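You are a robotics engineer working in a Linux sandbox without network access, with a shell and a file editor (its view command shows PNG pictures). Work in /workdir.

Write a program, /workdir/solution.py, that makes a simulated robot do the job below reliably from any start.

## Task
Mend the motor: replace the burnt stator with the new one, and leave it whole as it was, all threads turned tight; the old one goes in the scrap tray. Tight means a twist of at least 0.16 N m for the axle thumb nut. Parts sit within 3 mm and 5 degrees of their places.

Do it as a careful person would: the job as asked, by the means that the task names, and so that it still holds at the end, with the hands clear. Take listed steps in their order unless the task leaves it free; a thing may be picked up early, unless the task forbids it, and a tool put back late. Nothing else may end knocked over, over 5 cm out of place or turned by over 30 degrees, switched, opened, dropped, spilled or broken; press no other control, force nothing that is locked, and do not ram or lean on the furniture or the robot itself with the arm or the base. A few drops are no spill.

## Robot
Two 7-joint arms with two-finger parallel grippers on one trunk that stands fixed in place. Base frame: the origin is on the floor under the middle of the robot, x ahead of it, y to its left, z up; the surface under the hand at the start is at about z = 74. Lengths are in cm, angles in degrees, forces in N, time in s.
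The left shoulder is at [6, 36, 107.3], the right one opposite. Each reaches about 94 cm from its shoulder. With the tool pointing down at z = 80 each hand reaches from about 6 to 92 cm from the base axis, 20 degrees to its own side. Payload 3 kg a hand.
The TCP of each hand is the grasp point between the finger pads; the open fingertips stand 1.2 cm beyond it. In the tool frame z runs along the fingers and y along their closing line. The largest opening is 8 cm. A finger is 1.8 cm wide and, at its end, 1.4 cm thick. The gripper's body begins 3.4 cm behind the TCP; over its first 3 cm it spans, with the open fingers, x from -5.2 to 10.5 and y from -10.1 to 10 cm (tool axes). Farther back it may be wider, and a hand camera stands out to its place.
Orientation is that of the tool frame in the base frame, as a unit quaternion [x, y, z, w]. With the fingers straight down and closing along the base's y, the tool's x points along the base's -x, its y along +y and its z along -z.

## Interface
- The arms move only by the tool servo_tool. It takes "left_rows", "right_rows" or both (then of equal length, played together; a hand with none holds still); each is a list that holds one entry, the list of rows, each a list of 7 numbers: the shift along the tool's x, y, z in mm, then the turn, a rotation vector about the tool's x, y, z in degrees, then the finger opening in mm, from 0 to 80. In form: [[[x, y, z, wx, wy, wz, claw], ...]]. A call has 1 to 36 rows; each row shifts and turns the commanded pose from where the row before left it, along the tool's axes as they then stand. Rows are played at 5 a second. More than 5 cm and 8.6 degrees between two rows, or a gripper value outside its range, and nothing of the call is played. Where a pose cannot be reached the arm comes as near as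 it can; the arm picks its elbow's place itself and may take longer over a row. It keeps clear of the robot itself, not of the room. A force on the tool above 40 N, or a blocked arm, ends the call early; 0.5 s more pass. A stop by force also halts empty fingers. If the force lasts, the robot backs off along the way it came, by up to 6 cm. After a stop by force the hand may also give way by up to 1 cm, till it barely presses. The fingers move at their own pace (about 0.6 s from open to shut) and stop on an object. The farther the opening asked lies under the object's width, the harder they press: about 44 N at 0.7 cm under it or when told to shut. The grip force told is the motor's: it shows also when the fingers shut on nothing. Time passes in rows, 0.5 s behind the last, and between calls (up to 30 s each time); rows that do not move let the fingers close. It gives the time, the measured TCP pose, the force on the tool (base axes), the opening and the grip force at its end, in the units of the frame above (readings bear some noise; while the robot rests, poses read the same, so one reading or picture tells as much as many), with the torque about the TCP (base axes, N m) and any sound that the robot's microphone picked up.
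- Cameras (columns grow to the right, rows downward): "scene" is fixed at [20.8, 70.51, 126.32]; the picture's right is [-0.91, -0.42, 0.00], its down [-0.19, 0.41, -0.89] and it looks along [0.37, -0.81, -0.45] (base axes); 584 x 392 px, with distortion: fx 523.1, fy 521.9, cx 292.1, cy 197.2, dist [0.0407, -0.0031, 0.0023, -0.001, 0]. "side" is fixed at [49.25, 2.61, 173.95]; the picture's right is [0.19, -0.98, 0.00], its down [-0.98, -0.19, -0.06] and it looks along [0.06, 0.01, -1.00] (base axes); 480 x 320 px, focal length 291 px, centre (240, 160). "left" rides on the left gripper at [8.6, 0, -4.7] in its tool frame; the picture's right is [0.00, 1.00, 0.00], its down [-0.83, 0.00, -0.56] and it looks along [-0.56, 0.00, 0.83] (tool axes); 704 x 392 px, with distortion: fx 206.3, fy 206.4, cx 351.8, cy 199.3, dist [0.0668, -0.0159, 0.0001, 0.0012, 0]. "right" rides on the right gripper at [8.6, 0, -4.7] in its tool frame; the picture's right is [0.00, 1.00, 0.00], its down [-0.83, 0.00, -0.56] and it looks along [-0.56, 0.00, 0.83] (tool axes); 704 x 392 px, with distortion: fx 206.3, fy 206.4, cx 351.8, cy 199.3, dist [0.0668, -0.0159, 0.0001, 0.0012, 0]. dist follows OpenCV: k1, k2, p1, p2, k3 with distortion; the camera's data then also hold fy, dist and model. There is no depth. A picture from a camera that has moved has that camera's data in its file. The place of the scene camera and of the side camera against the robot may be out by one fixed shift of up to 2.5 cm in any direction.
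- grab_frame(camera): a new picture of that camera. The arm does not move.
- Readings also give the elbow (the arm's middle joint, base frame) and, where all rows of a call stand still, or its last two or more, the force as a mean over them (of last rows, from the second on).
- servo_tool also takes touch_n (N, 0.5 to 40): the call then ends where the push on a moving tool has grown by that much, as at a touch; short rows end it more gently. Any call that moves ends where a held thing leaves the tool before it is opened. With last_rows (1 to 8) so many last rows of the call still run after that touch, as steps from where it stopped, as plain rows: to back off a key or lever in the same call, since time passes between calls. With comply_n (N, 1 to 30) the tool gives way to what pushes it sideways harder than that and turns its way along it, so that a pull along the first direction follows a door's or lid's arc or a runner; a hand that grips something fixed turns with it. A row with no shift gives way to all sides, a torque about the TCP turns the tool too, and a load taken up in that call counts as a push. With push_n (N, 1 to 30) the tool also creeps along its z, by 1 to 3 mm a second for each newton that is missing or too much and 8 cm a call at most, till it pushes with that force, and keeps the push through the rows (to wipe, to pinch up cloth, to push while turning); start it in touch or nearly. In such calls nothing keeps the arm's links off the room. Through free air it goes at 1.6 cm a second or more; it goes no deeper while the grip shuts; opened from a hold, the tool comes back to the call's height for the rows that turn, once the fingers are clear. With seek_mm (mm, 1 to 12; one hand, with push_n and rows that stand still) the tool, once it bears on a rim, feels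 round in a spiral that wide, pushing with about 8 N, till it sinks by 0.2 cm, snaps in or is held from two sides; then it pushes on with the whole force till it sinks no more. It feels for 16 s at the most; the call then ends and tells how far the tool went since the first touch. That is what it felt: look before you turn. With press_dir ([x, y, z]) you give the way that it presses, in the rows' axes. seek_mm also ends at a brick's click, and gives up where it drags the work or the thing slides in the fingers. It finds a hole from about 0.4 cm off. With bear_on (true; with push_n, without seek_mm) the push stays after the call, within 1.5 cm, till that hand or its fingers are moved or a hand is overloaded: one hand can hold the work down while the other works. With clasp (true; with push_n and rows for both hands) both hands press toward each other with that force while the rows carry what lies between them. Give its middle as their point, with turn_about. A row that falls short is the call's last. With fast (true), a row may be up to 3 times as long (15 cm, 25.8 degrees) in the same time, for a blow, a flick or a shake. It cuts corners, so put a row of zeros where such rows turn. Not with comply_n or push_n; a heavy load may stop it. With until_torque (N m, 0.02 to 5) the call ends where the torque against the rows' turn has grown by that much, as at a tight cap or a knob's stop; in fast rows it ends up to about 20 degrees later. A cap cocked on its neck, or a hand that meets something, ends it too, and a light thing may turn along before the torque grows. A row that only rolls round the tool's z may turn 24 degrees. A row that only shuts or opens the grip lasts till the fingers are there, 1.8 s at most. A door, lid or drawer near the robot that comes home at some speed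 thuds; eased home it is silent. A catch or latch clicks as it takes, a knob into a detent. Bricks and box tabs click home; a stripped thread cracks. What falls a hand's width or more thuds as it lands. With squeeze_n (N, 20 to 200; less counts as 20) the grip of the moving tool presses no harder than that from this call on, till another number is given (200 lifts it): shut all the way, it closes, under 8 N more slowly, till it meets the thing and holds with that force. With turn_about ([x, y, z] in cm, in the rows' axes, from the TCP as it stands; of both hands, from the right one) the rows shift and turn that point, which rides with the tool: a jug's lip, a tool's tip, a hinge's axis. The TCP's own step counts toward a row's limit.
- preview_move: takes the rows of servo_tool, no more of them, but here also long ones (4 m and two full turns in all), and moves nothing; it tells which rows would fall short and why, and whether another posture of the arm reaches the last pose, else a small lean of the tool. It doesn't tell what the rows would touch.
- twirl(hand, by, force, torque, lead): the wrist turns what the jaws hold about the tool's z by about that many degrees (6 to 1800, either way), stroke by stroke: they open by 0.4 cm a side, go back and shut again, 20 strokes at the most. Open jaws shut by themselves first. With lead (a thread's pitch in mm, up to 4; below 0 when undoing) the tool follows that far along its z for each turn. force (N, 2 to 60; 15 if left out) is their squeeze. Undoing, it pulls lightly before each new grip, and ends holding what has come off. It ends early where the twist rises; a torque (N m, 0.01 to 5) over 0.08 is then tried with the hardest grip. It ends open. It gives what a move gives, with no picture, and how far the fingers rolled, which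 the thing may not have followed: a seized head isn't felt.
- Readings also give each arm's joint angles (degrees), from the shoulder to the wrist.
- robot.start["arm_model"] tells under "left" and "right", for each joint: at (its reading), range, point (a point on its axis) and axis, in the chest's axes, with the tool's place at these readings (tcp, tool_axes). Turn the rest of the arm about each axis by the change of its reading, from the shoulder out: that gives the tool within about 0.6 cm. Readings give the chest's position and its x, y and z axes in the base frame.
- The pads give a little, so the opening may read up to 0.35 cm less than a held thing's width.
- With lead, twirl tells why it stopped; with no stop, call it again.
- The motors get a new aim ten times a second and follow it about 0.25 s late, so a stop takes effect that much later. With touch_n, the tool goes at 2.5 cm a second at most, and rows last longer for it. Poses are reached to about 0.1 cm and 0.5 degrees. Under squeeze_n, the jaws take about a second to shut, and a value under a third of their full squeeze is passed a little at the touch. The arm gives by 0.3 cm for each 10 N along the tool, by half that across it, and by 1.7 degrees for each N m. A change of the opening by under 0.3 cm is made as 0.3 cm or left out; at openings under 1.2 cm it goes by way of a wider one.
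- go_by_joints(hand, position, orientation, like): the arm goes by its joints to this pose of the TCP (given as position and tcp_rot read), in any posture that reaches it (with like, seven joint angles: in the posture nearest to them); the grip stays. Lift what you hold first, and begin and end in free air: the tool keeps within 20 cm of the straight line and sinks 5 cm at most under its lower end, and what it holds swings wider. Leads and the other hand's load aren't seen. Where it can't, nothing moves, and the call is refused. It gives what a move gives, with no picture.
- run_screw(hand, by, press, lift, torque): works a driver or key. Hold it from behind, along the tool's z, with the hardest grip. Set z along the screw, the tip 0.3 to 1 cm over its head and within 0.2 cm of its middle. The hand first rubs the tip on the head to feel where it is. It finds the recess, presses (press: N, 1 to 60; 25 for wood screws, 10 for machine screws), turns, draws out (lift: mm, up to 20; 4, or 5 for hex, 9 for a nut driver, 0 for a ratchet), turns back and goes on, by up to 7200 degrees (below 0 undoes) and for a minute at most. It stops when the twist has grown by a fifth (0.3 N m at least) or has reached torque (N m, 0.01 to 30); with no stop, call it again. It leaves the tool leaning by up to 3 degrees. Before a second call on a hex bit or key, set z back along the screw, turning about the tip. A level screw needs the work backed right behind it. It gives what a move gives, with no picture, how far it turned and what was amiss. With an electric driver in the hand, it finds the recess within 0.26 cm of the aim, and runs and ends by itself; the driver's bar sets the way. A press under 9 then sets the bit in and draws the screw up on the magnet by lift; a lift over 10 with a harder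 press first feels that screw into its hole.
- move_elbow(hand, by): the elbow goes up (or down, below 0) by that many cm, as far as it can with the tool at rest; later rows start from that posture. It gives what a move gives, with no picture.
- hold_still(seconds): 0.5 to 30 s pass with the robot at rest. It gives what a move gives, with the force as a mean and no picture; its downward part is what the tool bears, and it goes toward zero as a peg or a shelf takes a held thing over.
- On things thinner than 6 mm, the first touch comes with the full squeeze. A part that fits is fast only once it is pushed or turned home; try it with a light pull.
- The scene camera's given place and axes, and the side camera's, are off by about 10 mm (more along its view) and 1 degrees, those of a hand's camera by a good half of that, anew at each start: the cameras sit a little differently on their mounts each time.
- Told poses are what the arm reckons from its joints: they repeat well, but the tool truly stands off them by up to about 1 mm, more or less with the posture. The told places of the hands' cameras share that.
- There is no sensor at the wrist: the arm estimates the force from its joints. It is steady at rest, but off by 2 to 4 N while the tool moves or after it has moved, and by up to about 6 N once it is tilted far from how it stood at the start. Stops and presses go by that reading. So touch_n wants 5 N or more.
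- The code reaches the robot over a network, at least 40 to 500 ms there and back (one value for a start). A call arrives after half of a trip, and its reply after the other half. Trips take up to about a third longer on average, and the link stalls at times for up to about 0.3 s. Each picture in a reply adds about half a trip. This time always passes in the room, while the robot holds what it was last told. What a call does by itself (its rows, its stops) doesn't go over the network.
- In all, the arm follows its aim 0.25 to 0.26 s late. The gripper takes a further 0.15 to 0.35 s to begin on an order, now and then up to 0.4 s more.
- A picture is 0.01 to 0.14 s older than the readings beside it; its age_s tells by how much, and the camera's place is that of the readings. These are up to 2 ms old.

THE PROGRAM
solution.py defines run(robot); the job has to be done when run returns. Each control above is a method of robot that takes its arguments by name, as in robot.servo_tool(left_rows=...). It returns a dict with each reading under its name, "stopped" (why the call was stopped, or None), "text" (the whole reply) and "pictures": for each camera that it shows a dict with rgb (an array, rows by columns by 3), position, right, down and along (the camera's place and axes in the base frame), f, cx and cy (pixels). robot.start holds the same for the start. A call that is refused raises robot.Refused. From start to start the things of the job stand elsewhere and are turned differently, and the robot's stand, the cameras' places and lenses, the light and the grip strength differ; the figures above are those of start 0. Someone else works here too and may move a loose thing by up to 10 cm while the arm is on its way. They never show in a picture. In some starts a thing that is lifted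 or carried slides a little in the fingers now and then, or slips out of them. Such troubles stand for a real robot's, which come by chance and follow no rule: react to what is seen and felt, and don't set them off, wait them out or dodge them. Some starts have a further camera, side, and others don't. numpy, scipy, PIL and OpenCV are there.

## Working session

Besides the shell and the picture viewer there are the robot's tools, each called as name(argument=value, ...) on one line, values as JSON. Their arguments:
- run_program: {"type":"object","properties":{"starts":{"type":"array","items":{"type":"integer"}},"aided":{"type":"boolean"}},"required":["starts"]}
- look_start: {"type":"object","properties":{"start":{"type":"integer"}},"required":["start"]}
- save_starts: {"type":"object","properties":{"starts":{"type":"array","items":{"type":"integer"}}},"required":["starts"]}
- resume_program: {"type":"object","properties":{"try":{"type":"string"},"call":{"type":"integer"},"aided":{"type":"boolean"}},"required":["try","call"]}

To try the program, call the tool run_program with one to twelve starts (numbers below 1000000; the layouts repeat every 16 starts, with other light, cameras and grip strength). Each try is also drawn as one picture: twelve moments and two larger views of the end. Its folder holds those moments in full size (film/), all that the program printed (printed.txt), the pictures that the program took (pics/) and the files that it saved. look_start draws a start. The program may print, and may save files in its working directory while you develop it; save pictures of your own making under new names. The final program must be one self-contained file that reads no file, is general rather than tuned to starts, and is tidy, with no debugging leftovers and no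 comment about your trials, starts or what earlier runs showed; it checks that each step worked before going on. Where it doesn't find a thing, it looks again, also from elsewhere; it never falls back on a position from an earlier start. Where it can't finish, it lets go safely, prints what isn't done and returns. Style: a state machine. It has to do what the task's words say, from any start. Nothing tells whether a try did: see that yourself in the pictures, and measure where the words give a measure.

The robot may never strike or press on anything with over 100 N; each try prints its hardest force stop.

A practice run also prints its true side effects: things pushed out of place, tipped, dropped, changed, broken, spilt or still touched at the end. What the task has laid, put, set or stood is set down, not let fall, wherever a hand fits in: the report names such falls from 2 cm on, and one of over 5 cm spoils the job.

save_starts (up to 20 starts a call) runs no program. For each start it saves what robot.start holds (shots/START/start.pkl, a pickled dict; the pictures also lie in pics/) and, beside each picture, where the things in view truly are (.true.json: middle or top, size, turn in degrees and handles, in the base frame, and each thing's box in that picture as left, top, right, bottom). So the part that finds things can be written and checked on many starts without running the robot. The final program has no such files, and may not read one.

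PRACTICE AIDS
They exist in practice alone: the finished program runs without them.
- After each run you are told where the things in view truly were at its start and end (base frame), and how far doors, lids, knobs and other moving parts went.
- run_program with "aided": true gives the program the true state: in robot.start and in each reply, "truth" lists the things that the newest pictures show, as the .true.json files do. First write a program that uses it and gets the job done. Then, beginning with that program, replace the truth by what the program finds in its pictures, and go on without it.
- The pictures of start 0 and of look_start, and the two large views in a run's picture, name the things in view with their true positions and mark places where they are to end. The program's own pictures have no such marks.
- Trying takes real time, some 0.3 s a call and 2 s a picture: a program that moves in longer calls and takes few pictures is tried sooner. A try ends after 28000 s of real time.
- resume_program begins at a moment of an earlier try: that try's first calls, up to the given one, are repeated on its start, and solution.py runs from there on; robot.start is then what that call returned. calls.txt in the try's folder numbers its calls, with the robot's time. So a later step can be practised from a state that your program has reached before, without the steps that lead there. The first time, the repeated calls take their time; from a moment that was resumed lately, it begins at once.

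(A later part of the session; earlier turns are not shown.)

```bash
cd /workdir; cat src/d_arm.py src/e_scene.py
```

```text
# ---------------------------------------------------------------- the arms

DOWN = Frame((0, 0, 0), np.diag([-1.0, 1.0, -1.0]))
UP = np.array([0, 0, 1.0, 0, 0])
FINGERTIP = 1.27
WRIST_BACK, WRIST_SIDE, ARM_LENGTH = 20.7, 8.8, 71.9
# Boxes in the tool frame, as (x, y, z) spans; a finger's y counts from the face of its pad.
FINGER = (((-0.9, 0.9), (0.0, 1.45), (-0.9, FINGERTIP)), ((-0.9, 0.9), (0.3, 2.0), (-1.6, -0.9)),
          ((-0.9, 0.9), (0.8, 2.7), (-3.4, -1.6)))
HAND = (((-2.0, 2.0), (-9.7, 9.7), (-5.8, -3.35)), ((-3.0, 3.0), (-10.2, 10.2), (-10.0, -5.8)),
        ((-5.2, -2.5), (-1.9, 1.9), (-9.0, -4.4)), ((8.2, 10.3), (-1.6, 1.6), (-5.8, -4.8)),
        ((6.8, 11.2), (-1.6, 1.6), (-9.0, -5.8)), ((-4.4, 4.4), (-10.0, 10.0), (-15.0, -11.0)))


def tool_frame(pose):
    return Frame.at(*pose) @ DOWN


def placing(held, place, yaw):
    """The pose of a hand that holds its part level at a place."""
    up = held.axes[:, 2]
    lean = np.degrees(np.arctan2(up[0], -up[2]))
    return np.array([*(place - tool_frame((0, 0, 0, yaw, lean)).outward(held.origin)), yaw, lean])


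def skin(boxes):
    """Points all over the faces of boxes."""
    points = []
    for spans in boxes:
        axes = [np.linspace(low, high, int(np.ceil((high - low) / 0.8)) + 1) for low, high in spans]
        grid = np.stack(np.meshgrid(*axes, indexing="ij"), axis=-1).reshape(-1, 3)
        points.append(grid[(np.isclose(grid, grid.min(axis=0)) | np.isclose(grid, grid.max(axis=0))).any(axis=1)])
    return np.vstack(points)


FINGER_SKIN, HAND_SKIN = skin(FINGER), skin(HAND)


def finger_skins(opening):
    return [(FINGER_SKIN + (0, opening / 2, 0)) * (1, side, 1) for side in (1, -1)]


class Arm:
    """One arm with its hand and camera. It keeps track of the pose that the rows have commanded."""

    def __init__(self, robot, side):
        self.robot, self.side = robot, side
        self.outwards = 1 if side == "left" else -1
        self.reading = robot.start
        model = robot.start["arm_model"][side]
        self.shoulder = np.add(robot.start["chest position"], model["point"][1])
        self.roll_range = model["range"][6]
        self.roll_sense = np.sign(model["axis"][6][2])
        self.aim = self.tool
        self.pose = np.array([*self.aim.origin, (self.aim @ DOWN).yaw, 0.0])
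        self.roll_zero = self.read("joint angles")[6] - self.roll_sense * (self.pose[3] - self.bearing(self.pose))
        self.opening = min(self.gap, 8.0)
        self.mount = np.zeros(6)
        self.calibrated = False
        self.held = None        # the frame of the part in the hand, in the tool frame

    def read(self, name):
        return self.reading[f"{self.side}_{name}"]

    @property
    def tool(self):
        return Frame(self.read("position"), Rotation.from_quat(self.read("tcp_rot")).as_matrix())

    @property
    def gap(self):
        return self.read("finger_gap")

    def bearing(self, place):
        return np.degrees(np.arctan2(place[1] - self.shoulder[1], place[0] - self.shoulder[0]))

    def roll_at(self, pose):
        return self.roll_zero + self.roll_sense * (pose[3] - self.bearing(pose))

    def stretch(self, pose):
        """How far the wrist is from the shoulder at a pose."""
        tool = tool_frame(pose)
        along = tool.axes[:, 2]
        out = tool.origin - WRIST_BACK * along - self.shoulder
        across = out - (out @ along) * along
        return np.linalg.norm(out - WRIST_SIDE * across / np.linalg.norm(across))

    def reaches(self, pose, margin=1.0):
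        low, high = self.roll_range
        return 25 < self.stretch(pose) < ARM_LENGTH - margin and low + 12 < self.roll_at(pose) < high - 12

    def within_reach(self, pose):
        """The pose, drawn in toward the shoulder as far as needed."""
        pose = np.array(pose, float)
        while self.stretch(pose) > ARM_LENGTH - 0.3:
            pose[:2] += 0.005 * (self.shoulder[:2] - pose[:2])
        return pose

    def look(self):
        picture = self.robot.grab_frame(camera=self.side)["pictures"][self.side]
        return View(picture, self.mount, [self.tool.outward(points) for points in finger_skins(self.gap)])

    def rows_through(self, poses):
        rows = []
        for pose in poses:
            step = self.aim.inverse() @ tool_frame(pose)
            shift = np.round(step.origin * 10, 1)
            turn = np.round(Rotation.from_matrix(step.axes).as_rotvec(degrees=True), 1)
            if abs(turn[2]) > 8.2:
                turn[:2] = 0
            self.aim = self.aim @ Frame(shift / 10, turned(turn))
            self.pose = np.array(pose, float)
            rows.append([*shift.tolist(), *turn.tolist(), 10.0 * self.opening])
        return rows

    def rows_to(self, pose, step=3.5):
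        change = np.asarray(pose, float) - self.pose
        count = int(max(np.linalg.norm(change[:3]) / step, np.linalg.norm(change[3:]) / 7.5) + 0.999) or 1
        return self.rows_through([self.pose + change * k / count for k in range(1, count + 1)])

    def rows_round(self, pivot, turn, rise=0.0):
        """Rows that roll the upright hand about a vertical line."""
        count = int(np.ceil(abs(turn) / 22.5))
        start, arm = self.pose, self.pose[:2] - pivot[:2]
        return self.rows_through([
            (*(pivot[:2] + turned((0, 0, turn * share))[:2, :2] @ arm), start[2] + rise * share,
             start[3] + turn * share, 0.0) for share in np.arange(1, count + 1) / count])

    def rows_grip(self, opening):
        self.opening = float(np.clip(opening, 0, 8))
        return self.rows_rest(1)

    def rows_rest(self, count):
        return [[0.0] * 6 + [10.0 * self.opening]] * count

    def send(self, rows, bearing=False, **options):
        """Play rows; False if they were stopped. `bearing`: the hand ends in touch with something fixed."""
        for first in range(0, len(rows), 36):
            self.reading = self.robot.servo_tool(**{f"{self.side}_rows": [rows[first:first + 36]]}, **options)
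            if self.reading["stopped"]:
                self.take_reading_as_aim()
                if "left the tool" in self.reading["stopped"]:
                    raise Lost("it slipped from the fingers")
                return False
        if not bearing:
            error = self.aim.inverse() @ self.tool
            if np.linalg.norm(error.origin) > 0.6:
                self.take_reading_as_aim()
                raise Trouble("the arm fell short of its pose")
            self.aim = self.aim @ Frame(error.origin / 2, turned(Rotation.from_matrix(error.axes).as_rotvec(True) / 2))
        return True

    def take_reading_as_aim(self):
        self.aim = self.tool
        yaw, lean, _ = Rotation.from_matrix((self.aim @ DOWN).axes).as_euler("ZYX", degrees=True)
        about = self.bearing(self.aim.origin) + self.roll_sense * (self.read("joint angles")[6] - self.roll_zero)
        self.pose = np.array([*self.aim.origin, about + wrap(yaw - about), lean])

    def move(self, pose, step=3.5):
        if not self.send(self.rows_to(pose, step) + self.rows_rest(1)):
            raise Trouble("the hand met something on its way")

    def settle(self, pose):
        """Go to a pose as exactly as the arm can."""
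        for _ in range(4):
            self.move(pose, 1.0)
            if apart(self.tool.origin, pose) < 0.035:
                return

    def feel(self, pose, force, step=0.4, bearing=False):
        """Go slowly to a pose; False if the hand is held up twice on the way."""
        return any(self.send(self.rows_to(pose, step), bearing, touch_n=force) for _ in range(2))

    def grip(self, opening, bearing=False):
        self.send(self.rows_grip(opening), bearing)

    def twirl(self, **options):
        self.reading = self.robot.twirl(hand=self.side, **options)
        self.take_reading_as_aim()
        self.opening = min(self.gap, 8.0)
        return self.reading["stopped"] or ""


# ---------------------------------------------------------------- the bench

class Solid:
    """A block, given by its middle and half sizes; with `rounding`, its upright edges are rounded."""

    def __init__(self, frame, middle, half, rounding=0.0):
        self.frame = frame @ Frame.at(*middle)
        self.half, self.rounding = np.array(half, float), rounding
        self.top = self.frame.origin[2] + np.abs(self.frame.axes[2]) @ self.half

    @classmethod
    def cylinder(cls, frame, radius, low, high):
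        return cls(frame, (0, 0, (low + high) / 2), (radius, radius, (high - low) / 2), radius)

    def distance(self, points):
        over = np.abs(self.frame.inward(points)) - self.half
        flat = over[:, :2] + self.rounding
        side = np.hypot(*np.maximum(flat, 0).T) + np.minimum(flat.max(axis=1), 0) - self.rounding
        return np.hypot(np.maximum(side, 0), np.maximum(over[:, 2], 0)) + np.minimum(np.maximum(side, over[:, 2]), 0)


class Bench:
    """Where the things on the table are, and how much room they leave."""

    def __init__(self):
        self.stand = self.tray = self.leaflet = None
        self.parts = make_parts()
        self.overviews = []

    @property
    def table(self):
        return self.stand.origin[2]

    def on_axle(self, height, yaw=0.0):
        return Frame.at(*self.stand.origin[:2], self.table + height, yaw)

    def is_on_axle(self, part):
        return part.frame is not None and apart(part.frame.origin, self.stand.origin) < 0.5

    def stack(self):
        """The parts on the axle, from the bottom up."""
        return sorted(filter(self.is_on_axle, self.parts), key=lambda part: part.frame.origin[2] + part.height)

    def is_seated(self, part):
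        turn = wrap(part.frame.yaw - self.stand.yaw - KEY_YAW) if part.period == 360 else 0.0
        return self.is_on_axle(part) and abs(part.frame.origin[2] - self.table - part.seat) < 0.2 and abs(turn) < 4

    def in_tray(self, place, margin=0.0):
        return (np.abs(self.tray.inward(place)[:2]) < np.array(TRAY[:2]) - margin).all()

    def floor(self, place):
        """The height of the level surface under a place."""
        if (np.abs(self.stand.inward(place)[:2]) < PLATE[:2]).all():
            return self.table + PLATE[2]
        return self.table + (TRAY_FLOOR if self.in_tray(place) else 0.0)

    def hidden(self):
        """The leaflet, whose pictures must not be taken for parts."""
        if self.leaflet is None:
            return []
        face = list(product(np.linspace(-LEAFLET_HALF, LEAFLET_HALF, 22), np.linspace(0.8, LEAFLET_LENGTH, 16)))
        return [self.leaflet.outward(on_leaflet(face))]

    def backdrop(self):
        """The leaflet's board: the only thing that stands as high as a hand at the axle."""
        if self.leaflet is None:
            return []
        board = self.leaflet @ Frame.at(0, 0, 0, 0, 90 - LEAFLET_SLOPE)
        return [Solid(board, (6, 0, LEAFLET_LENGTH / 2), (6.2, LEAFLET_HALF + 0.3, LEAFLET_LENGTH / 2))]

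    def solids(self, but=None):
        stand, (x, y, z), wall = self.stand, TRAY, TRAY_WALL / 2
        solids = [Solid(stand, (0, 0, PLATE[2] / 2), (*PLATE[:2], PLATE[2] / 2)),
                  Solid(stand, (0, 1.6, 2.0), (1.3, 7.8, 2.0)),
                  *(Solid(stand, (0, place, CLAMP[2] / 2), (*CLAMP[:2], CLAMP[2] / 2)) for place in CLAMP_PLACES),
                  Solid.cylinder(stand, 2.5, 3.6, 4.8), Solid.cylinder(stand, 0.9, 4.8, 6.0),
                  Solid.cylinder(stand, 0.45, 6.0, AXLE_TOP)]
        for side in (1, -1):
            solids += [Solid(self.tray, (side * (x - wall), 0, z / 2), (wall, y, z / 2)),
                       Solid(self.tray, (0, side * (y - wall), z / 2), (x, wall, z / 2))]
        return solids + self.backdrop() + [Solid.cylinder(part.frame, part.radius, 0, part.height)
                                           for part in self.parts if part is not but and part.frame is not None]

    def room(self, solids, pose, opening, load=np.zeros((0, 3))):
        """How far the hand and its load keep from the solids, up to 3 cm. Floors under the fingers do not count."""
        tool = tool_frame(pose)
        body = tool.outward(HAND_SKIN)
        points = np.vstack([body, tool.outward(np.vstack([*finger_skins(opening), load]))])
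        lowest = points[len(body):, 2].min()
        room = min(3.0, body[:, 2].min() - self.table)
        for solid in solids:
            near = points if solid.top > lowest - 0.02 or lowest > self.table + 3.5 else body
            near = near[near[:, 2] < solid.top + room]
            if len(near):
                room = min(room, solid.distance(near).min())
        return room

    def roomiest(self, options, solids):
        """The cheapest of (cost, pose, opening, ...) once a lack of room is priced in; None if all are too tight."""
        best, lowest = None, np.inf
        for option in sorted(options, key=lambda option: option[0]):
            cost, pose, opening = option[:3]
            if cost >= lowest:
                break
            for rise in (0, 1.5, 3, 4.5, 6.5, 9):
                room = self.room(solids, pose + rise * UP, opening)
                cost = max(cost, option[0] + 3 / min(room, 1.2) - 2.5) if room > 0.12 else np.inf
                if cost >= lowest:
                    break
            else:
                best, lowest = option[1:], cost
        return best

    def is_bare_table(self, places, radius):
        """For each place, whether the overviews show nothing but table top round it."""
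        points = places[:, None] + np.vstack([ring(radius, 0), ring(radius / 2, 0, 8)])
        shown = [pick(view.colours["table"] * view.clear_of(self.hidden()), view.project(points))
                 for view in self.overviews]
        return (np.max(shown, axis=0) > 0.5).mean(axis=1) > 0.9

    def confirm(self, part, views, guess, spread):
        """Lay a part's outline on the pictures near a guess: (how sure, its frame), or (0, None)."""
        frame, share = fit(views, part.outline, guess, spread, (7, 4, 2.5, 1.5))
        colour = match(views, part.marks, frame)
        frame = with_turn(views[0], part, frame) if share > 0.4 and colour > 0.45 else None
        return (0.0, None) if frame is None else (share + colour, frame)

    def spot(self, part, views, middle, reach):
        """The frame of a part that lies flat, or sits on the axle, within reach of a place; else None."""
        yaw = 0.0 if part.frame is None else part.frame.yaw
        guesses = []
        for floor in self.table + np.array([0.0, TRAY_FLOOR, PLATE[2]]):
            for score, frame in search(views, part.marks, np.array([*middle[:2], floor]), reach, 0.2, (yaw,),
                                       self.hidden(), 3):
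                if score > 0.35 and abs(self.floor(frame.origin) - floor) < 0.05:
                    guesses.append((frame, SLIDING))
        if apart(middle, self.stand.origin) < reach:
            heights = [self.on_axle(height, yaw) for height in np.arange(part.seat, AXLE_TOP + 0.1, 0.1)]
            guesses.append((max(heights, key=lambda frame: match(views, part.marks, frame)), ON_AXLE))
        results = [self.confirm(part, views, *guess) for guess in guesses]
        return max(results, key=lambda result: result[0], default=(0.0, None))[1]

    def spot_tray(self, views, middle, reach):
        """Look for the tray near a place, and keep its frame if it is there."""
        (score, guess), = search(views, TRAY_MARKS, np.array([*middle[:2], self.table]), reach, 0.5,
                                 range(-90, 90, 5), self.hidden())
        frame, share = fit(views, tray_outline, guess, SLIDING_TURNING, (10, 6, 3))
        if score > 0.4:
            self.tray = frame if share > 0.3 else guess
        return score > 0.4
```

```bash
cd /workdir; sed -n 1,300p src/f_job.py
```

```text
# ---------------------------------------------------------------- the job

HOVER = 4.2             # a hand waits this far over a grasp or a set-down: above all loose things
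CLEARANCE = 1.3         # room kept on the way from place to place
LEANS = (0, 7, -7, 12, -12, 16, -16, 20, -20, 24, -24, 30, -30)
SLACKS = ((1.0, 0.0), (0.6, 1.5), (0.35, 4.0))      # gap beside each open finger, and its cost
BORE_SEARCH = ((0, 0), (0.12, 0), (-0.12, 0), (0, 0.12), (0, -0.12), (0.24, 0), (-0.24, 0),
               (0.15, 0.15), (-0.15, 0.15), (-0.15, -0.15), (0.15, -0.15), (0.36, 0), (-0.36, 0))
SURVEYS = ((48, 20), (58, 16), (38, 24), (50, 32))
LOOKOUTS = ((-5, 0, 0), (8, 0, 0), (-16, 0, 0), (0, -18, 0), (0, 18, 0), (0, 0, 90), (0, 0, -90),
            (-16, -22, 0), (-16, 22, 0), (10, -25, 0), (10, 25, 0), (-26, 0, 0))
NUT_SHUT, NUT_OPEN = 2.0, 3.7
NUT_TWIST = 0.25
MOST_STEPS, MOST_SETBACKS = 150, 14


class Job:
    """The state machine. Each state does one step, checks it, and returns the next state."""

    def __init__(self, robot):
        self.robot = robot
        self.arms = [Arm(robot, side) for side in ("left", "right")]
        self.bench = Bench()
        self.burnt, *self.rebuilt = self.bench.parts
        self.nut = self.rebuilt[-1]
        self.main = None        # the arm that works at the axle
        self.arm = None         # the arm that is out over the table
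        self.part = None        # the part being dealt with
        self.last_seen = None   # where to begin looking for it
        self.tight = False

    def work(self):
        state, setbacks = self.survey, 0
        for _ in range(MOST_STEPS):
            try:
                state = state()
            except (Trouble, self.robot.Refused) as trouble:
                print(f"Setback in '{state.__name__}' ({self.part.name if self.part else 'stand'}): {trouble}")
                setbacks += 1
                state = self.recover if self.main else self.survey
            if state is None:
                return
            if setbacks > MOST_SETBACKS:
                break
        self.give_up()

    # ------------------------------------------------------------ states

    def survey(self):
        """Find the leaflet, the stand and the tray roughly, from high up."""
        bench, middle = self.bench, np.array([72.0, 0.0, TABLE_ABOUT])
        for x, y in SURVEYS:
            for arm in self.arms:
                arm.move((x, y * arm.outwards, TABLE_ABOUT + 34, 0, 0))
            bench.overviews = views = [arm.look() for arm in self.arms]
            (score, leaflet), = search(views, LEAFLET_MARKS, middle, 50, 0.5, range(-60, 61, 3))
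            bench.leaflet = leaflet if score > 0.36 else bench.leaflet
            (score, stand), = search(views, MOTOR_MARKS, middle, 50, 0.5, range(-90, 90, 4), bench.hidden())
            bench.stand = stand if score > 0.35 else bench.stand
            (score, tray), = search(views, TRAY_MARKS, middle, 50, 0.5, range(-90, 90, 5), bench.hidden())
            bench.tray = tray if score > 0.43 else bench.tray
            if None not in (bench.leaflet, bench.stand, bench.tray):
                break
        if None in (bench.stand, bench.tray):
            raise Trouble("the stand or the tray is not to be seen")
        return self.measure

    def measure(self):
        """Measure the stand by sight and touch, with the arm that is nearer to it."""
        bench = self.bench
        arm = min(self.arms, key=lambda arm: apart(arm.shoulder, bench.stand.origin))
        self.switch_to(arm)
        views = self.calibrate(SLIDING_TURNING)
        views.append(self.look_from(bench.stand.origin, 12.5, 0))
        above = np.array([*bench.stand.origin, 0, 0]) + (self.nut.seat + self.nut.height + FINGERTIP + 0.05) * UP
        arm.grip(0)
        touched = not arm.feel(above - 1.5 * UP, 5, 0.1)
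        rise = arm.tool.origin[2] - above[2]
        arm.send(arm.rows_to(arm.pose + 2 * UP) + arm.rows_grip(8))
        if not touched:
            raise Trouble("the nut is not where it was seen")
        bench.stand.origin[2] += rise
        bench.stand, share = fit(views, motor_outline, bench.stand, SLIDING_TURNING, (5, 3, 2, 1.5), MOUNT_SPREAD)
        if share < 0.55:
            raise Trouble("the stand's outline does not fit the pictures")
        if bench.leaflet is not None:
            (_, bench.leaflet), = search(views[:2], LEAFLET_MARKS, np.array([*bench.leaflet.origin[:2], bench.table]),
                                         3, 0.2, bench.leaflet.yaw + np.arange(-7, 8))
        bench.spot_tray(views[:2], bench.tray.origin, 4)
        for part in (self.burnt, *self.rebuilt[1:]):
            part.frame = bench.on_axle(part.seat, bench.stand.yaw)
        self.main, self.last_seen = arm, bench.stand.origin
        return self.choose

    def choose(self):
        """Decide from where the parts are what comes next."""
        bench, stack = self.bench, self.bench.stack()
        missing = [part for part in bench.parts if part.frame is None]
        if missing:
            self.part = missing[0]
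            return self.find
        if stack != self.rebuilt[:len(stack)] or not all(bench.is_seated(p) or p is self.nut for p in stack):
            self.part = stack[-1]
            return self.unscrew if self.part is self.nut else self.pick
        if not bench.in_tray(self.burnt.frame.origin, self.burnt.radius):
            self.part = self.burnt
            return self.pick
        if len(stack) < len(self.rebuilt):
            self.part = self.rebuilt[len(stack)]
            return self.pick
        self.part = self.nut
        return self.inspect if self.tight else self.screw_down

    def find(self):
        """Look for the part from one place after another."""
        bench, part = self.bench, self.part
        for focus, (x, y, yaw) in product((self.last_seen, bench.stand.origin), LOOKOUTS):
            place = np.clip(focus + (x, y, 0), bench.stand.origin - 30, bench.stand.origin + 30)
            pose = (*place[:2], bench.table + 16, yaw, 0)
            self.use(min(self.arms, key=lambda arm: apart(arm.within_reach(pose), pose) + 12 * (arm is not self.arm)))
            view = self.look_from(place, 16, yaw)
            part.frame = bench.spot(part, [view], self.arm.pose, 22)
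            if part.frame is not None:
                return self.choose
        raise Trouble("it is not to be found")

    def unscrew(self):
        """Turn the nut stroke by stroke till it follows a light pull."""
        arm, nut = self.use(self.main), self.nut
        self.tight = False
        low, high = self.stroke()
        self.go_round_nut(low)
        for _ in range(int(9 * 360 / (high - low))):
            self.turn_nut(high - low)
            if not self.nut_is_threaded():
                return self.lift()
            arm.send(arm.rows_grip(NUT_OPEN) + arm.rows_round(nut.frame.origin, low - high))
        raise Trouble("it does not come off")

    def pick(self):
        """Take a part from the axle or from where it lies."""
        bench, part = self.bench, self.part
        pose, opening, arm = self.plan_grasp()
        self.use(arm)
        self.travel(pose + HOVER * UP, opening)
        if not bench.is_on_axle(part):
            planned = part.frame
            self.last_seen = planned.origin
            part.frame = bench.spot(part, [arm.look()], planned.origin, 13)
            if part.frame is None:
                return self.choose
            shift, turn = part.frame.origin - planned.origin, wrap(part.frame.yaw - planned.yaw, part.period)
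            if np.linalg.norm(shift) > 0.35 or abs(turn) > 6:
                return self.choose
            pose = pose + (*shift, turn, 0)
            arm.move(pose + HOVER * UP)
        if not arm.feel(pose, 8):
            raise Trouble("the fingers met something on the way down")
        arm.settle(pose)
        if not bench.is_on_axle(part):
            _, frame = bench.confirm(part, [arm.look()], part.frame, SLIDING)
            if frame is None or apart(frame.origin, part.frame.origin) > 0.4:
                raise Trouble("it no longer lies between the fingers")
        arm.grip(part.width - 0.8, bearing=True)
        self.check_grip()
        return self.lift()

    def carry(self):
        """Decide where the part in the hand goes."""
        if self.destination(self.arm, self.arm.held) is None:
            return self.park
        return self.scrap if self.part is self.burnt else self.fit_on

    def park(self):
        """Lay the part on a free piece of the table."""
        pose, opening = self.plan_parking()
        self.travel(pose + HOVER * UP)
        self.set_down(pose, opening)
        self.part.frame = self.bench.spot(self.part, [self.arm.look()], self.last_seen, 13)
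        return self.choose

    def scrap(self):
        """Lay the burnt stator in the tray."""
        arm, bench = self.arm, self.bench
        pose, opening = self.destination(arm, arm.held)
        self.travel(pose + HOVER * UP)
        planned = bench.tray
        self.find_tray(arm.look())
        if apart(bench.tray.origin, planned.origin) > 0.5 or abs(wrap(bench.tray.yaw - planned.yaw, 180)) > 8:
            return self.carry
        self.travel(pose + HOVER * UP)
        self.set_down(pose, opening)
        self.check_scrap()
        return self.choose

    def fit_on(self):
        """Put the part over the axle and feel it down to its seat."""
        arm, bench, part = self.arm, self.bench, self.part
        pose, opening = self.destination(arm, arm.held)
        self.travel(pose + (AXLE_TOP + CLEARANCE + 0.1 - part.seat) * UP)
        view = arm.look()
        if not self.measure_load(view) or self.destination(arm, arm.held) is None:
            return self.park
        stand, share = fit([view], stand_outline, bench.stand, SLIDING, (3, 2, 1.5))
        if share < 0.3 or apart(stand.origin, bench.stand.origin) > 0.3:
            stand = bench.stand
        turn = wrap(stand.yaw + KEY_YAW - (arm.aim @ arm.held).yaw) if part.period == 360 else 0.0
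        rest = AXLE_TOP - 0.3 if part is self.nut else part.seat
        for x, y in BORE_SEARCH:
            place = stand.origin + Frame.at(0, 0, rest, pose[3]).outward((x, y, 0))
            seated = placing(arm.held, place, pose[3] + turn)
            arm.settle(seated + (part.seat + part.entry + 0.3 - rest) * UP)
            arm.feel(seated - 0.2 * UP, 6, 0.12, bearing=True)
            self.check_grip()
            if arm.tool.origin[2] - seated[2] < 0.22:
                break
        else:
            raise Trouble("it does not go over the axle")
        if part is self.nut:
            return self.start_thread
        if part.push:
            arm.send(arm.rows_to(arm.pose - 1.0 * UP, 0.1), True, touch_n=part.push)
        self.let_go(opening)
        part.frame = bench.spot(part, [arm.look()], bench.stand.origin, 1)
        return self.choose

    def start_thread(self):
        """Give the nut, which rests on the axle's tip, its first turn."""
        arm, nut = self.arm, self.nut
        nut.frame = self.bench.on_axle(AXLE_TOP - 0.25, (arm.tool @ arm.held).yaw)
        self.turn_nut(self.turn_range()[0] - arm.pose[3], press=0.12)
        self.nut_is_threaded()
        arm.held = None
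        arm.grip(NUT_OPEN, bearing=True)
        return self.choose

    def screw_down(self):
        """Run the nut down stroke by stroke, then tighten it against a measured twist."""
        arm, bench, nut = self.use(self.main), self.bench, self.nut
        low, high = self.stroke()
        for _ in range(int(9 * 360 / (high - low))):
            low, high = self.stroke()
            self.go_round_nut(high)
            if self.turn_nut(low - high, press=0.08, until_torque=NUT_TWIST):
                arm.grip(NUT_OPEN, bearing=True)
                continue
            arm.grip(NUT_OPEN, bearing=True)
            if nut.frame.origin[2] < bench.table + nut.seat + 0.3 and self.nut_resists() and self.nut_resists():
                self.tight = True
                break
        self.let_go(NUT_OPEN)
        nut.frame = bench.spot(nut, [arm.look()], bench.stand.origin, 1)
        if not (self.tight and nut.frame is not None and bench.is_seated(nut)):
            self.tight = False
            raise Trouble("it is not tight on its seat")
        return self.choose

    def inspect(self):
        """Look the work over once more, and take the hands away."""
        self.use(self.main)
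        self.part = self.burnt
        self.check_scrap()
        if self.burnt.frame is None or not self.bench.in_tray(self.burnt.frame.origin, self.burnt.radius):
            return self.choose
        self.switch_to(None)
        print("The motor is mended: new stator in, nut tight, burnt stator in the tray.")
        return None

    def recover(self):
        """Get the hand clear after a setback, and find out what became of the part."""
        arm = self.arm
        if arm.held is not None and not self.is_gripping():
            self.last_seen, arm.held = arm.tool.origin, None
        if arm.held is None and arm.gap > arm.opening + 0.15:
            arm.grip(arm.gap + 1.2, bearing=True)
        rise = np.clip(self.bench.table + 12 - arm.pose[2], 0, None if self.near_axle() else HOVER)
        arm.move(arm.pose + rise * UP, 0.7)
        return self.choose if arm.held is None else self.park

    def give_up(self):
        """Lay down what is held, take the hands away, and say what is left to do."""
        steps = (self.recover, self.park, lambda: self.switch_to(None)) if self.main else ()
        for step in steps:
            try:
                if step != self.park or self.arm.held is not None:
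                    step()
            except (Trouble, self.robot.Refused) as trouble:
                print(f"Could not tidy up: {trouble}")
        stack = self.bench.stack() if self.main else []
        left = [f"{part.name} not fitted" for part in self.rebuilt if part not in stack or self.burnt in stack]
        if self.burnt.frame is None or not self.bench.in_tray(self.burnt.frame.origin):
            left.append("burnt stator not in the tray")
        print("NOT DONE:", ", ".join(left + ["nut not tight"] * (not self.tight)) or "last check failed")

    # ------------------------------------------------------------ moving about

    def switch_to(self, arm):
        """Make way for an arm by drawing the other one back; with None, draw both back."""
        for other in self.arms:
            if other is not arm:
```

```bash
cd /workdir; sed -n 300,600p src/f_job.py; cat dev/L.py
```

```text
            if other is not arm:
                rest = np.array([other.shoulder[0] + 31, other.shoulder[1], self.bench.table + 34, 0, 0])
                if apart(other.pose, rest) > 1:
                    self.arm = other
                    self.travel(rest)
        self.arm = arm or self.arm

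    def use(self, arm):
        self.switch_to(arm)
        if not arm.calibrated:
            self.calibrate(FIXED)
        return arm

    def near_axle(self):
        return apart(self.arm.pose, self.bench.stand.origin) < 4

    def load(self):
        return np.zeros((0, 3)) if self.arm.held is None else self.arm.held.outward(self.part.skin())

    def cleared(self, pose, opening, room):
        """A pose, raised till the hand and its load have that much room."""
        pose, solids = np.array(pose, float), self.bench.solids()
        while pose[2] < self.bench.table + 34 and self.bench.room(
                solids, self.arm.within_reach(pose), opening, self.load()) < room:
            pose[2] += 0.7
        return pose

    def travel(self, goal, opening=None):
        """Go to a pose over whatever stands between. A load is carried low."""
        arm = self.arm
        opening = arm.opening if opening is None else opening
        start, change, laden = arm.pose, goal - arm.pose, arm.held is not None
        count = int(max(np.hypot(*change[:2]) / (2 if laden else 3), np.hypot(*change[3:]) / 7) + 0.9)
        if count:
            way = start + change * np.linspace(0, 1, count + 1)[:, None]
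            way[:, 2] = (min if laden else max)(start[2], goal[2])
            heights = np.array([self.cleared(pose, max(opening, arm.gap), CLEARANCE)[2] for pose in way])
            heights[[0, -1]] = np.maximum(heights[[0, -1]], (start[2], goal[2]))
            heights = np.minimum(np.maximum.accumulate(heights), np.maximum.accumulate(heights[::-1])[::-1])
            steps = np.abs(np.subtract.outer(np.arange(count + 1), np.arange(count + 1)))
            way[:, 2] = (heights - 1.5 * np.maximum(steps - 1, 0)).max(axis=1)
            way = [arm.within_reach(pose) for pose in way]
            if way[0][2] > start[2] + 0.1:
                arm.move(way[0], 2.5)
            arm.opening = opening
            if not arm.send([row for pose in way[1:] for row in arm.rows_to(pose, 4)] + arm.rows_rest(1)):
                raise Trouble("the hand met something on its way")
        arm.opening = opening
        if np.abs(goal - arm.pose).max() > 0.01 or not laden and abs(arm.gap - opening) > 0.3:
            arm.move(goal, 2.0)
        if laden:
            self.check_grip()

    def look_from(self, place, height, yaw):
        pose = self.cleared((*place[:2], self.bench.table + height, yaw, 0), 8, 1.9)
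        self.travel(self.arm.within_reach(pose), 8 if self.arm.held is None else None)
        return self.arm.look()

    def calibrate(self, spread):
        """Fit the camera's mount, and as far as `spread` allows the stand, to views from three sides."""
        arm, bench = self.arm, self.bench
        views = [bench.overviews[self.arms.index(arm)], self.look_from(bench.stand.origin, 24, 0)]
        if any(spread):
            (_, bench.stand), = search(views[1:], MOTOR_MARKS, bench.stand.origin, 5, 0.5,
                                       bench.stand.yaw + np.arange(-12, 13, 3))
        bench.stand, _ = fit(views, plate_outline, bench.stand, spread, (12, 8, 5), MOUNT_SPREAD)
        views += [self.look_from(bench.stand.origin, 14.5, yaw * arm.outwards) for yaw in (65, -90)]
        bench.stand, _ = fit(views, plate_outline, bench.stand, spread, (30, 20, 12, 8, 5), MOUNT_SPREAD)
        if any(spread):
            bench.stand = max((bench.stand, bench.stand @ Frame.at(0, 0, 0, 180)),
                              key=lambda stand: fit(views, stand_outline, stand, FIXED, (2.5,))[1])
        bench.stand, share = fit(views, stand_outline, bench.stand, spread, (4, 3, 2), MOUNT_SPREAD)
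        if share < 0.5:
            arm.mount[:] = 0
            raise Trouble("the stand's outline does not fit the pictures")
        arm.calibrated = True
        return views

    # ------------------------------------------------------------ planning

    def is_next(self, part):
        stack = [other for other in self.bench.stack() if other is not part]
        return stack + [part] == self.rebuilt[:len(stack) + 1]

    def destination(self, arm, held):
        """The pose and opening at which an arm can leave the part where it belongs now; else None."""
        bench, part = self.bench, self.part
        if part is self.burnt:
            spots = [(np.hypot(x, y), bench.tray.outward((x, y, TRAY_FLOOR)))
                     for x, y in product((0, -1.5, 1.5), (0, -2.2, 2.2))]
            return self.plan_set_down(arm, held, spots, bench.tray.yaw + np.arange(-360, 360, 15))
        if arm is not self.main or not self.is_next(part) or abs(held.origin[2] - part.grip) > 0.45:
            return None
        seat = bench.on_axle(part.seat, bench.stand.yaw + KEY_YAW)
        yaws = (seat @ held.inverse() @ DOWN).yaw + np.arange(-360, 361, part.period)
        poses = [placing(held, seat.origin, yaw) for yaw in (self.turn_range()[1:] if part is self.nut else yaws)]
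        return bench.roomiest([(abs(pose[3]) / 60, pose, part.width + 1.6) for pose in poses
                               if abs(pose[4]) < 3 and arm.reaches(pose, 0.2)], bench.backdrop())

    def plan_set_down(self, arm, held, spots, yaws):
        options = []
        for (cost, place), yaw in product(spots, yaws):
            pose = placing(held, place, yaw)
            if arm.reaches(pose):
                options += [(cost + abs(yaw) / 60 + extra, pose, self.part.width + 2 * slack) for slack, extra in SLACKS]
        return self.bench.roomiest(options, self.bench.solids(but=self.part))

    def plan_parking(self):
        """A pose and opening for laying the part down near by, with room round it, for the arm that needs it next."""
        arm, bench, part = self.arm, self.bench, self.part
        taker = self.main
        if part is self.burnt:
            taker = min(self.arms, key=lambda arm: apart(arm.shoulder, bench.tray.origin))
        places = bench.stand.origin + [(x, y, 0) for x in range(-32, 13, 2) for y in range(-32, 33, 2)]
        gaps = np.min([solid.distance(places + (0, 0, 0.5)) for solid in bench.solids(but=part)], axis=0) - part.radius
        costs = (np.hypot(*(places[:, :2] - arm.pose[:2]).T) / 4 + np.maximum(7 - gaps, 0) * 1.5
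                 + 8 * ~bench.is_bare_table(places, part.radius + 6.5))
        usable = (gaps > 2.5) & bench.is_bare_table(places, part.radius + 2.5)
        spots = [(cost, place) for cost, place in zip(costs[usable], places[usable])
                 if not bench.in_tray(place) and all(a.reaches((*place, 0, 0), 3) for a in (arm, taker))]
        plan = self.plan_set_down(arm, arm.held, sorted(spots, key=lambda spot: spot[0])[:25], range(-180, 181, 30))
        if plan is None:
            raise Trouble("there is no free place for it")
        return plan

    def plan_grasp(self):
        """The pose, opening and arm that take the part with most room, and if they can straight to its place."""
        bench, part = self.bench, self.part
        on_axle, (x, y, z) = bench.is_on_axle(part), part.frame.origin
        options = []
        for arm in self.arms:
            direct = {}
            for lean, yaw in product((0,) if on_axle else LEANS, part.flat_yaws()):
                tip = FINGERTIP * np.cos(np.radians(lean)) + 0.9 * np.sin(np.radians(abs(lean)))
                pose = np.array([x, y, z + max(part.grip, tip + 0.13), yaw, lean])
                if not arm.reaches(pose, 0.2 if on_axle and arm is self.main else 1.0):
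                    continue
                key = yaw if part.period == 360 else None
                if lean == 0 and key not in direct:
                    direct[key] = self.destination(arm, tool_frame(pose).inverse() @ part.frame)
                onward = direct[key] if lean == 0 else None
                cost = abs(lean) / 4 + abs(yaw) / 60 + 2 * (arm is not self.main)
                cost += 7 if onward is None else abs(onward[0][3]) / 60
                options += [(cost + extra, pose, part.width + 2 * slack, arm) for slack, extra in SLACKS]
                if part.height > 1.2 and not on_axle:
                    options += [(cost + extra + 9, pose + 0.65 * UP, part.width + 2 * slack, arm)
                                for slack, extra in SLACKS]
        plan = bench.roomiest(options, bench.backdrop() if on_axle else bench.solids(but=part))
        if plan is None:
            if not on_axle:
                self.last_seen, part.frame = part.frame.origin, None
            raise Trouble("no hand has room to take it")
        return plan

    # ------------------------------------------------------------ handling

    def is_gripping(self):
        return self.part.width - 0.35 < self.arm.gap < 2 * self.part.radius + 0.2 and self.arm.gap > self.arm.opening + 0.2

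    def check_grip(self):
        if not self.is_gripping():
            raise Trouble("it is not between the fingers")

    def lift(self):
        """Raise the part that the fingers have shut on, till it is clear of the axle or of the loose things."""
        arm, part = self.arm, self.part
        rise = HOVER
        if self.bench.is_on_axle(part):
            rise = self.bench.table + AXLE_TOP + CLEARANCE + 0.2 - part.frame.origin[2]
        arm.held, part.frame = arm.tool.inverse() @ part.frame, None
        arm.held.origin[1] = 0
        arm.move(arm.pose + rise * UP, 0.6)
        self.check_grip()
        return self.carry

    def measure_load(self, view):
        """Find how the part sits in the fingers; False if it does not sit square."""
        arm = self.arm
        _, frame = self.bench.confirm(self.part, [view], arm.tool @ arm.held, FLOATING)
        if frame is not None:
            arm.held = Frame(arm.tool.inward(frame.origin), arm.tool.axes.T @ frame.axes)
        return frame is not None

    def set_down(self, pose, opening):
        arm = self.arm
        if arm.feel(pose + 0.4 * UP, 6):
            arm.feel(pose - 0.6 * UP, 5, 0.1, bearing=True)
        self.check_grip()
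        if arm.tool.origin[2] > pose[2] + 0.85:
            raise Trouble("something lies under it")
        self.let_go(opening)

    def let_go(self, opening):
        """Open the fingers and rise from the part."""
        arm = self.arm
        if arm.held is not None:
            self.part.frame = Frame.at(*arm.tool.outward(arm.held.origin), (arm.tool @ arm.held).yaw)
        self.last_seen, arm.held = self.part.frame.origin, None
        arm.grip(opening, bearing=True)
        arm.send(arm.rows_to(arm.pose + 1.5 * UP, 0.5) + arm.rows_to(arm.pose + (HOVER - 1.5) * UP, 1.4)
                 + arm.rows_rest(1))

    def find_tray(self, view):
        """Measure the tray again, since it is loose and may have been moved."""
        bench = self.bench
        if bench.spot_tray([view], bench.tray.origin, 12):
            return
        for x, y, yaw in LOOKOUTS[:5]:
            if bench.spot_tray([self.look_from(bench.tray.origin + (x, y, 0), 20, yaw)], bench.tray.origin, 25):
                return
        raise Trouble("the tray is not to be seen")

    def check_scrap(self):
        view = self.look_from(self.bench.tray.origin + (4, 0, 0), 14, 0)
        self.find_tray(view)
        self.last_seen = self.bench.tray.origin
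        self.burnt.frame = self.bench.spot(self.burnt, [view], self.last_seen, 13)

    # ------------------------------------------------------------ the nut

    def turn_range(self):
        """The lowest and highest yaw between which the main hand turns freely over the axle."""
        bench, arm = self.bench, self.main
        place = bench.on_axle(self.nut.seat + self.nut.grip).origin
        ends = []
        for step in (-5, 5):
            yaw = middle = round(arm.bearing(place) / 2)
            while abs(yaw - middle) < 110 and arm.reaches((*place, yaw + step, 0), 0) and bench.room(
                    bench.backdrop(), (*place, yaw + step, 0), NUT_OPEN) > 1.5:
                yaw += step
            ends.append(yaw)
        return ends

    def stroke(self):
        """The lowest and highest yaw of a stroke, both with the fingers on the nut's flats."""
        low, high = self.turn_range()
        yaws = [yaw for yaw in self.nut.flat_yaws() if low <= yaw <= high]
        if len(yaws) < 2:
            raise Trouble("the hand has no room to turn")
        return yaws[0], yaws[-1]

    def go_round_nut(self, yaw):
        """Bring the open fingers round the nut on the axle, at a yaw."""
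        arm, nut = self.arm, self.nut
        pose = np.array([*nut.frame.origin, yaw, 0]) + (nut.grip - 0.05) * UP
        if np.linalg.norm(arm.pose[:3] - pose[:3]) < 0.6:
            arm.send(arm.rows_round(nut.frame.origin, yaw - arm.pose[3]) + arm.rows_to(pose))
            return
        self.travel(pose + 2.5 * UP, NUT_OPEN)
        if not arm.feel(pose, 8):
            raise Trouble("the fingers met something on the way down")
        arm.settle(pose)

    def turn_nut(self, turn, press=0.0, **options):
        """Shut the fingers and turn the nut along its thread; False if the turn was stopped."""
        arm, nut = self.arm, self.nut
        before = arm.pose[3]
        rows = arm.rows_grip(NUT_SHUT) + arm.rows_to(arm.pose - press * UP)
        done = arm.send(rows + arm.rows_round(nut.frame.origin, turn, PITCH * turn / 360), True, **options)
        self.check_grip()
        turn = arm.pose[3] - before
        height = max(nut.seat, nut.frame.origin[2] - self.bench.table + PITCH * turn / 360)
        nut.frame = self.bench.on_axle(height, nut.frame.yaw + turn)
        return done

    def nut_is_threaded(self):
        """Whether the nut holds against a light pull."""
        arm = self.arm
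        before = arm.tool.origin[2]
        arm.send(arm.rows_to(arm.pose + 0.35 * UP), bearing=True)
        threaded = arm.tool.origin[2] - before < 0.15
        arm.send(arm.rows_to(arm.pose - 0.35 * UP), bearing=True)
        return threaded

    def nut_resists(self):
        """Try the nut with the twist that it needs."""
        low, high = self.stroke()
        self.go_round_nut(min(high, low + 135))
        before = self.arm.pose[3]
        resists = "rose to the torque" in self.arm.twirl(by=40, force=20, lead=10 * PITCH, torque=NUT_TWIST)
        if not resists:
            self.nut.frame = self.nut.frame @ Frame.at(0, 0, 0, self.arm.pose[3] - before)
        return resists


def run(robot):
    Job(robot).work()
import sys,glob,pickle,os,time
exec(''.join(open(f).read() for f in sorted(glob.glob('/workdir/src/[a-f]_*.py'))))
np.set_printoptions(precision=3,suppress=True,linewidth=200)
def load(n): return pickle.load(open(n+'.pkl','rb'))
def fingers_of(d):
    T=Frame(d['p'],Rotation.from_quat(d['q']).as_matrix()); g=d['gap']/2
    return [T.outward(np.array([(x,s*(g+y),z) for x in(-1.1,1.1) for y,z in((-.2,1.4),(1.6,1.4),(-.2,-1.1),(2.9,-2),(2.9,-4),(.5,-4))])) for s in(1,-1)]
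def V(n,mount):
    d=load(n); v=View(d['pic'],mount,fingers_of(d)); v.rgb=d['pic']['rgb']; v.T={o['name']:o for o in d.get('truth') or [] if 'centre' in o}; v.d=d; return v
def draw(v,pts,k=3,pad=10):
    px=v.project(pts); lo=np.clip(px.min(0)-pad,0,(690,380)).astype(int); hi=np.clip(px.max(0)+pad,lo+8,(704,392)).astype(int)
    im=np.clip(v.image*200,0,255).astype(np.uint8)
    im=cv2.resize(im[lo[1]:hi[1],lo[0]:hi[0],::-1],None,fx=k,fy=k,interpolation=cv2.INTER_CUBIC)
    for p in px: cv2.circle(im,tuple(np.round(((p-lo+.5)*k-.5)*16).astype(int)),16,(0,255,0),-1,cv2.LINE_AA,4)
    return im
def show(v,outline,f,k=3,pad=10): return draw(v,f.outward(np.vstack([e[0] for e in outline(f.inward(v.camera.origin))])),k,pad)
def tile(ims,W=1600,name='tmp/a.png'):
    rows=[[]];w=0
    for im in ims:
        im=im[:,:W]
        if w+im.shape[1]>W: rows.append([]);w=0
        rows[-1].append(im);w+=im.shape[1]
    out=np.zeros((sum(max(i.shape[0] for i in r) for r in rows),W,3),np.uint8);y=0
    for r in rows:
        x=0
        for i in r: out[y:y+i.shape[0],x:x+i.shape[1]]=i;x+=i.shape[1]
        y+=max(i.shape[0] for i in r)
    cv2.imwrite(name,out)
NAMES={'bell':'motor bell','collar':'brass collar','thumb nut':'axle thumb nut','burnt stator':'burnt stator','new stator':'new stator'}
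def RV(path):
    d=pickle.load(open(path,'rb')); T=Frame(d['p'],Rotation.from_quat(d['q']).as_matrix())
    v=View(d['pic'],d['mount'].copy(),[T.outward(p) for p in finger_skins(d['gap'])]); v.d=d; v.tool=T; v.rgb=d['pic']['rgb']; v.path=path
    v.T={o['name']:o for o in d.get('truth') or [] if 'centre' in o}; v.state=d['state']; v.part=d['part']
    v.held=d['held'] and Frame(*d['held']); v.stand=d['stand'] and Frame.at(*d['stand'][0],d['stand'][1])
    return v
def RUN(r): return [RV(p) for p in sorted(glob.glob('/workdir/runs/%s/v*.pkl'%r))]
PARTS={p.name:p for p in make_parts()}
```

View /workdir/start0/pics/000_scene.png

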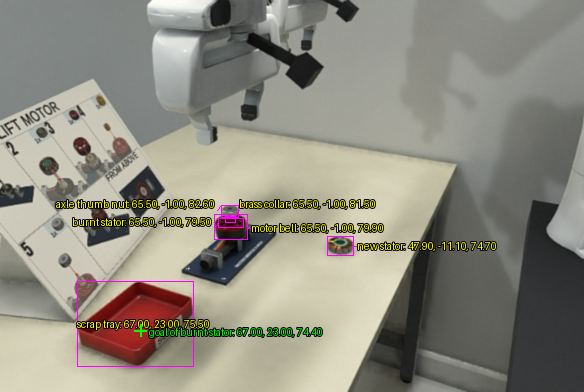

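```bash
cd /workdir; ls runs; ls runs/011_start8 | head -30; nproc; free -g; cat runs/011_start8/printed.txt | grep -n -i "setback\|NOT DONE\|heard" | head -40
```

```text
002_start0
003_start0
004_start0
005_start0
006_start0
007_start0
008_start1
008_start10
008_start12
008_start14
008_start18
008_start20
008_start25
008_start27
008_start3
008_start5
008_start7
008_start8
009_start0
010_start0
011_start1
011_start10
011_start12
011_start14
011_start2
011_start3
011_start4
011_start5
011_start6
011_start7
011_start8
011_start9
calls.txt
film
film.png
pics
printed.txt
solution.py
v003.pkl
v004.pkl
v008.pkl
v011.pkl
v013.pkl
v016.pkl
v023.pkl
v025.pkl
v086.pkl
v101.pkl
v116.pkl
v118.pkl
v120.pkl
v122.pkl
v124.pkl
v126.pkl
v128.pkl
v130.pkl
v135.pkl
v137.pkl
v139.pkl
v141.pkl
v143.pkl
v145.pkl
2
               total        used        free      shared  buff/cache   available
Mem:               3           0           2           0           1           3
Swap:              0           0           0
20:      [111]  ['heard: pop']
24:Setback in 'park' (bell): it slipped from the fingers
35:Setback in 'find' (bell): the arm fell short of its pose
46:Setback in 'find' (bell): the arm fell short of its pose
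57:Setback in 'find' (bell): the arm fell short of its pose
68:Setback in 'find' (bell): the arm fell short of its pose
79:Setback in 'find' (bell): the arm fell short of its pose
90:Setback in 'find' (bell): the arm fell short of its pose
101:Setback in 'find' (bell): the arm fell short of its pose
112:Setback in 'find' (bell): the arm fell short of its pose
123:Setback in 'find' (bell): the arm fell short of its pose
134:Setback in 'find' (bell): the arm fell short of its pose
145:Setback in 'find' (bell): the arm fell short of its pose
156:Setback in 'find' (bell): the arm fell short of its pose
167:Setback in 'find' (bell): the arm fell short of its pose
178:Setback in 'find' (bell): the arm fell short of its pose
182:NOT DONE: new stator not fitted, bell not fitted, collar not fitted, thumb nut not fitted, burnt stator not in the tray, nut not tight
```

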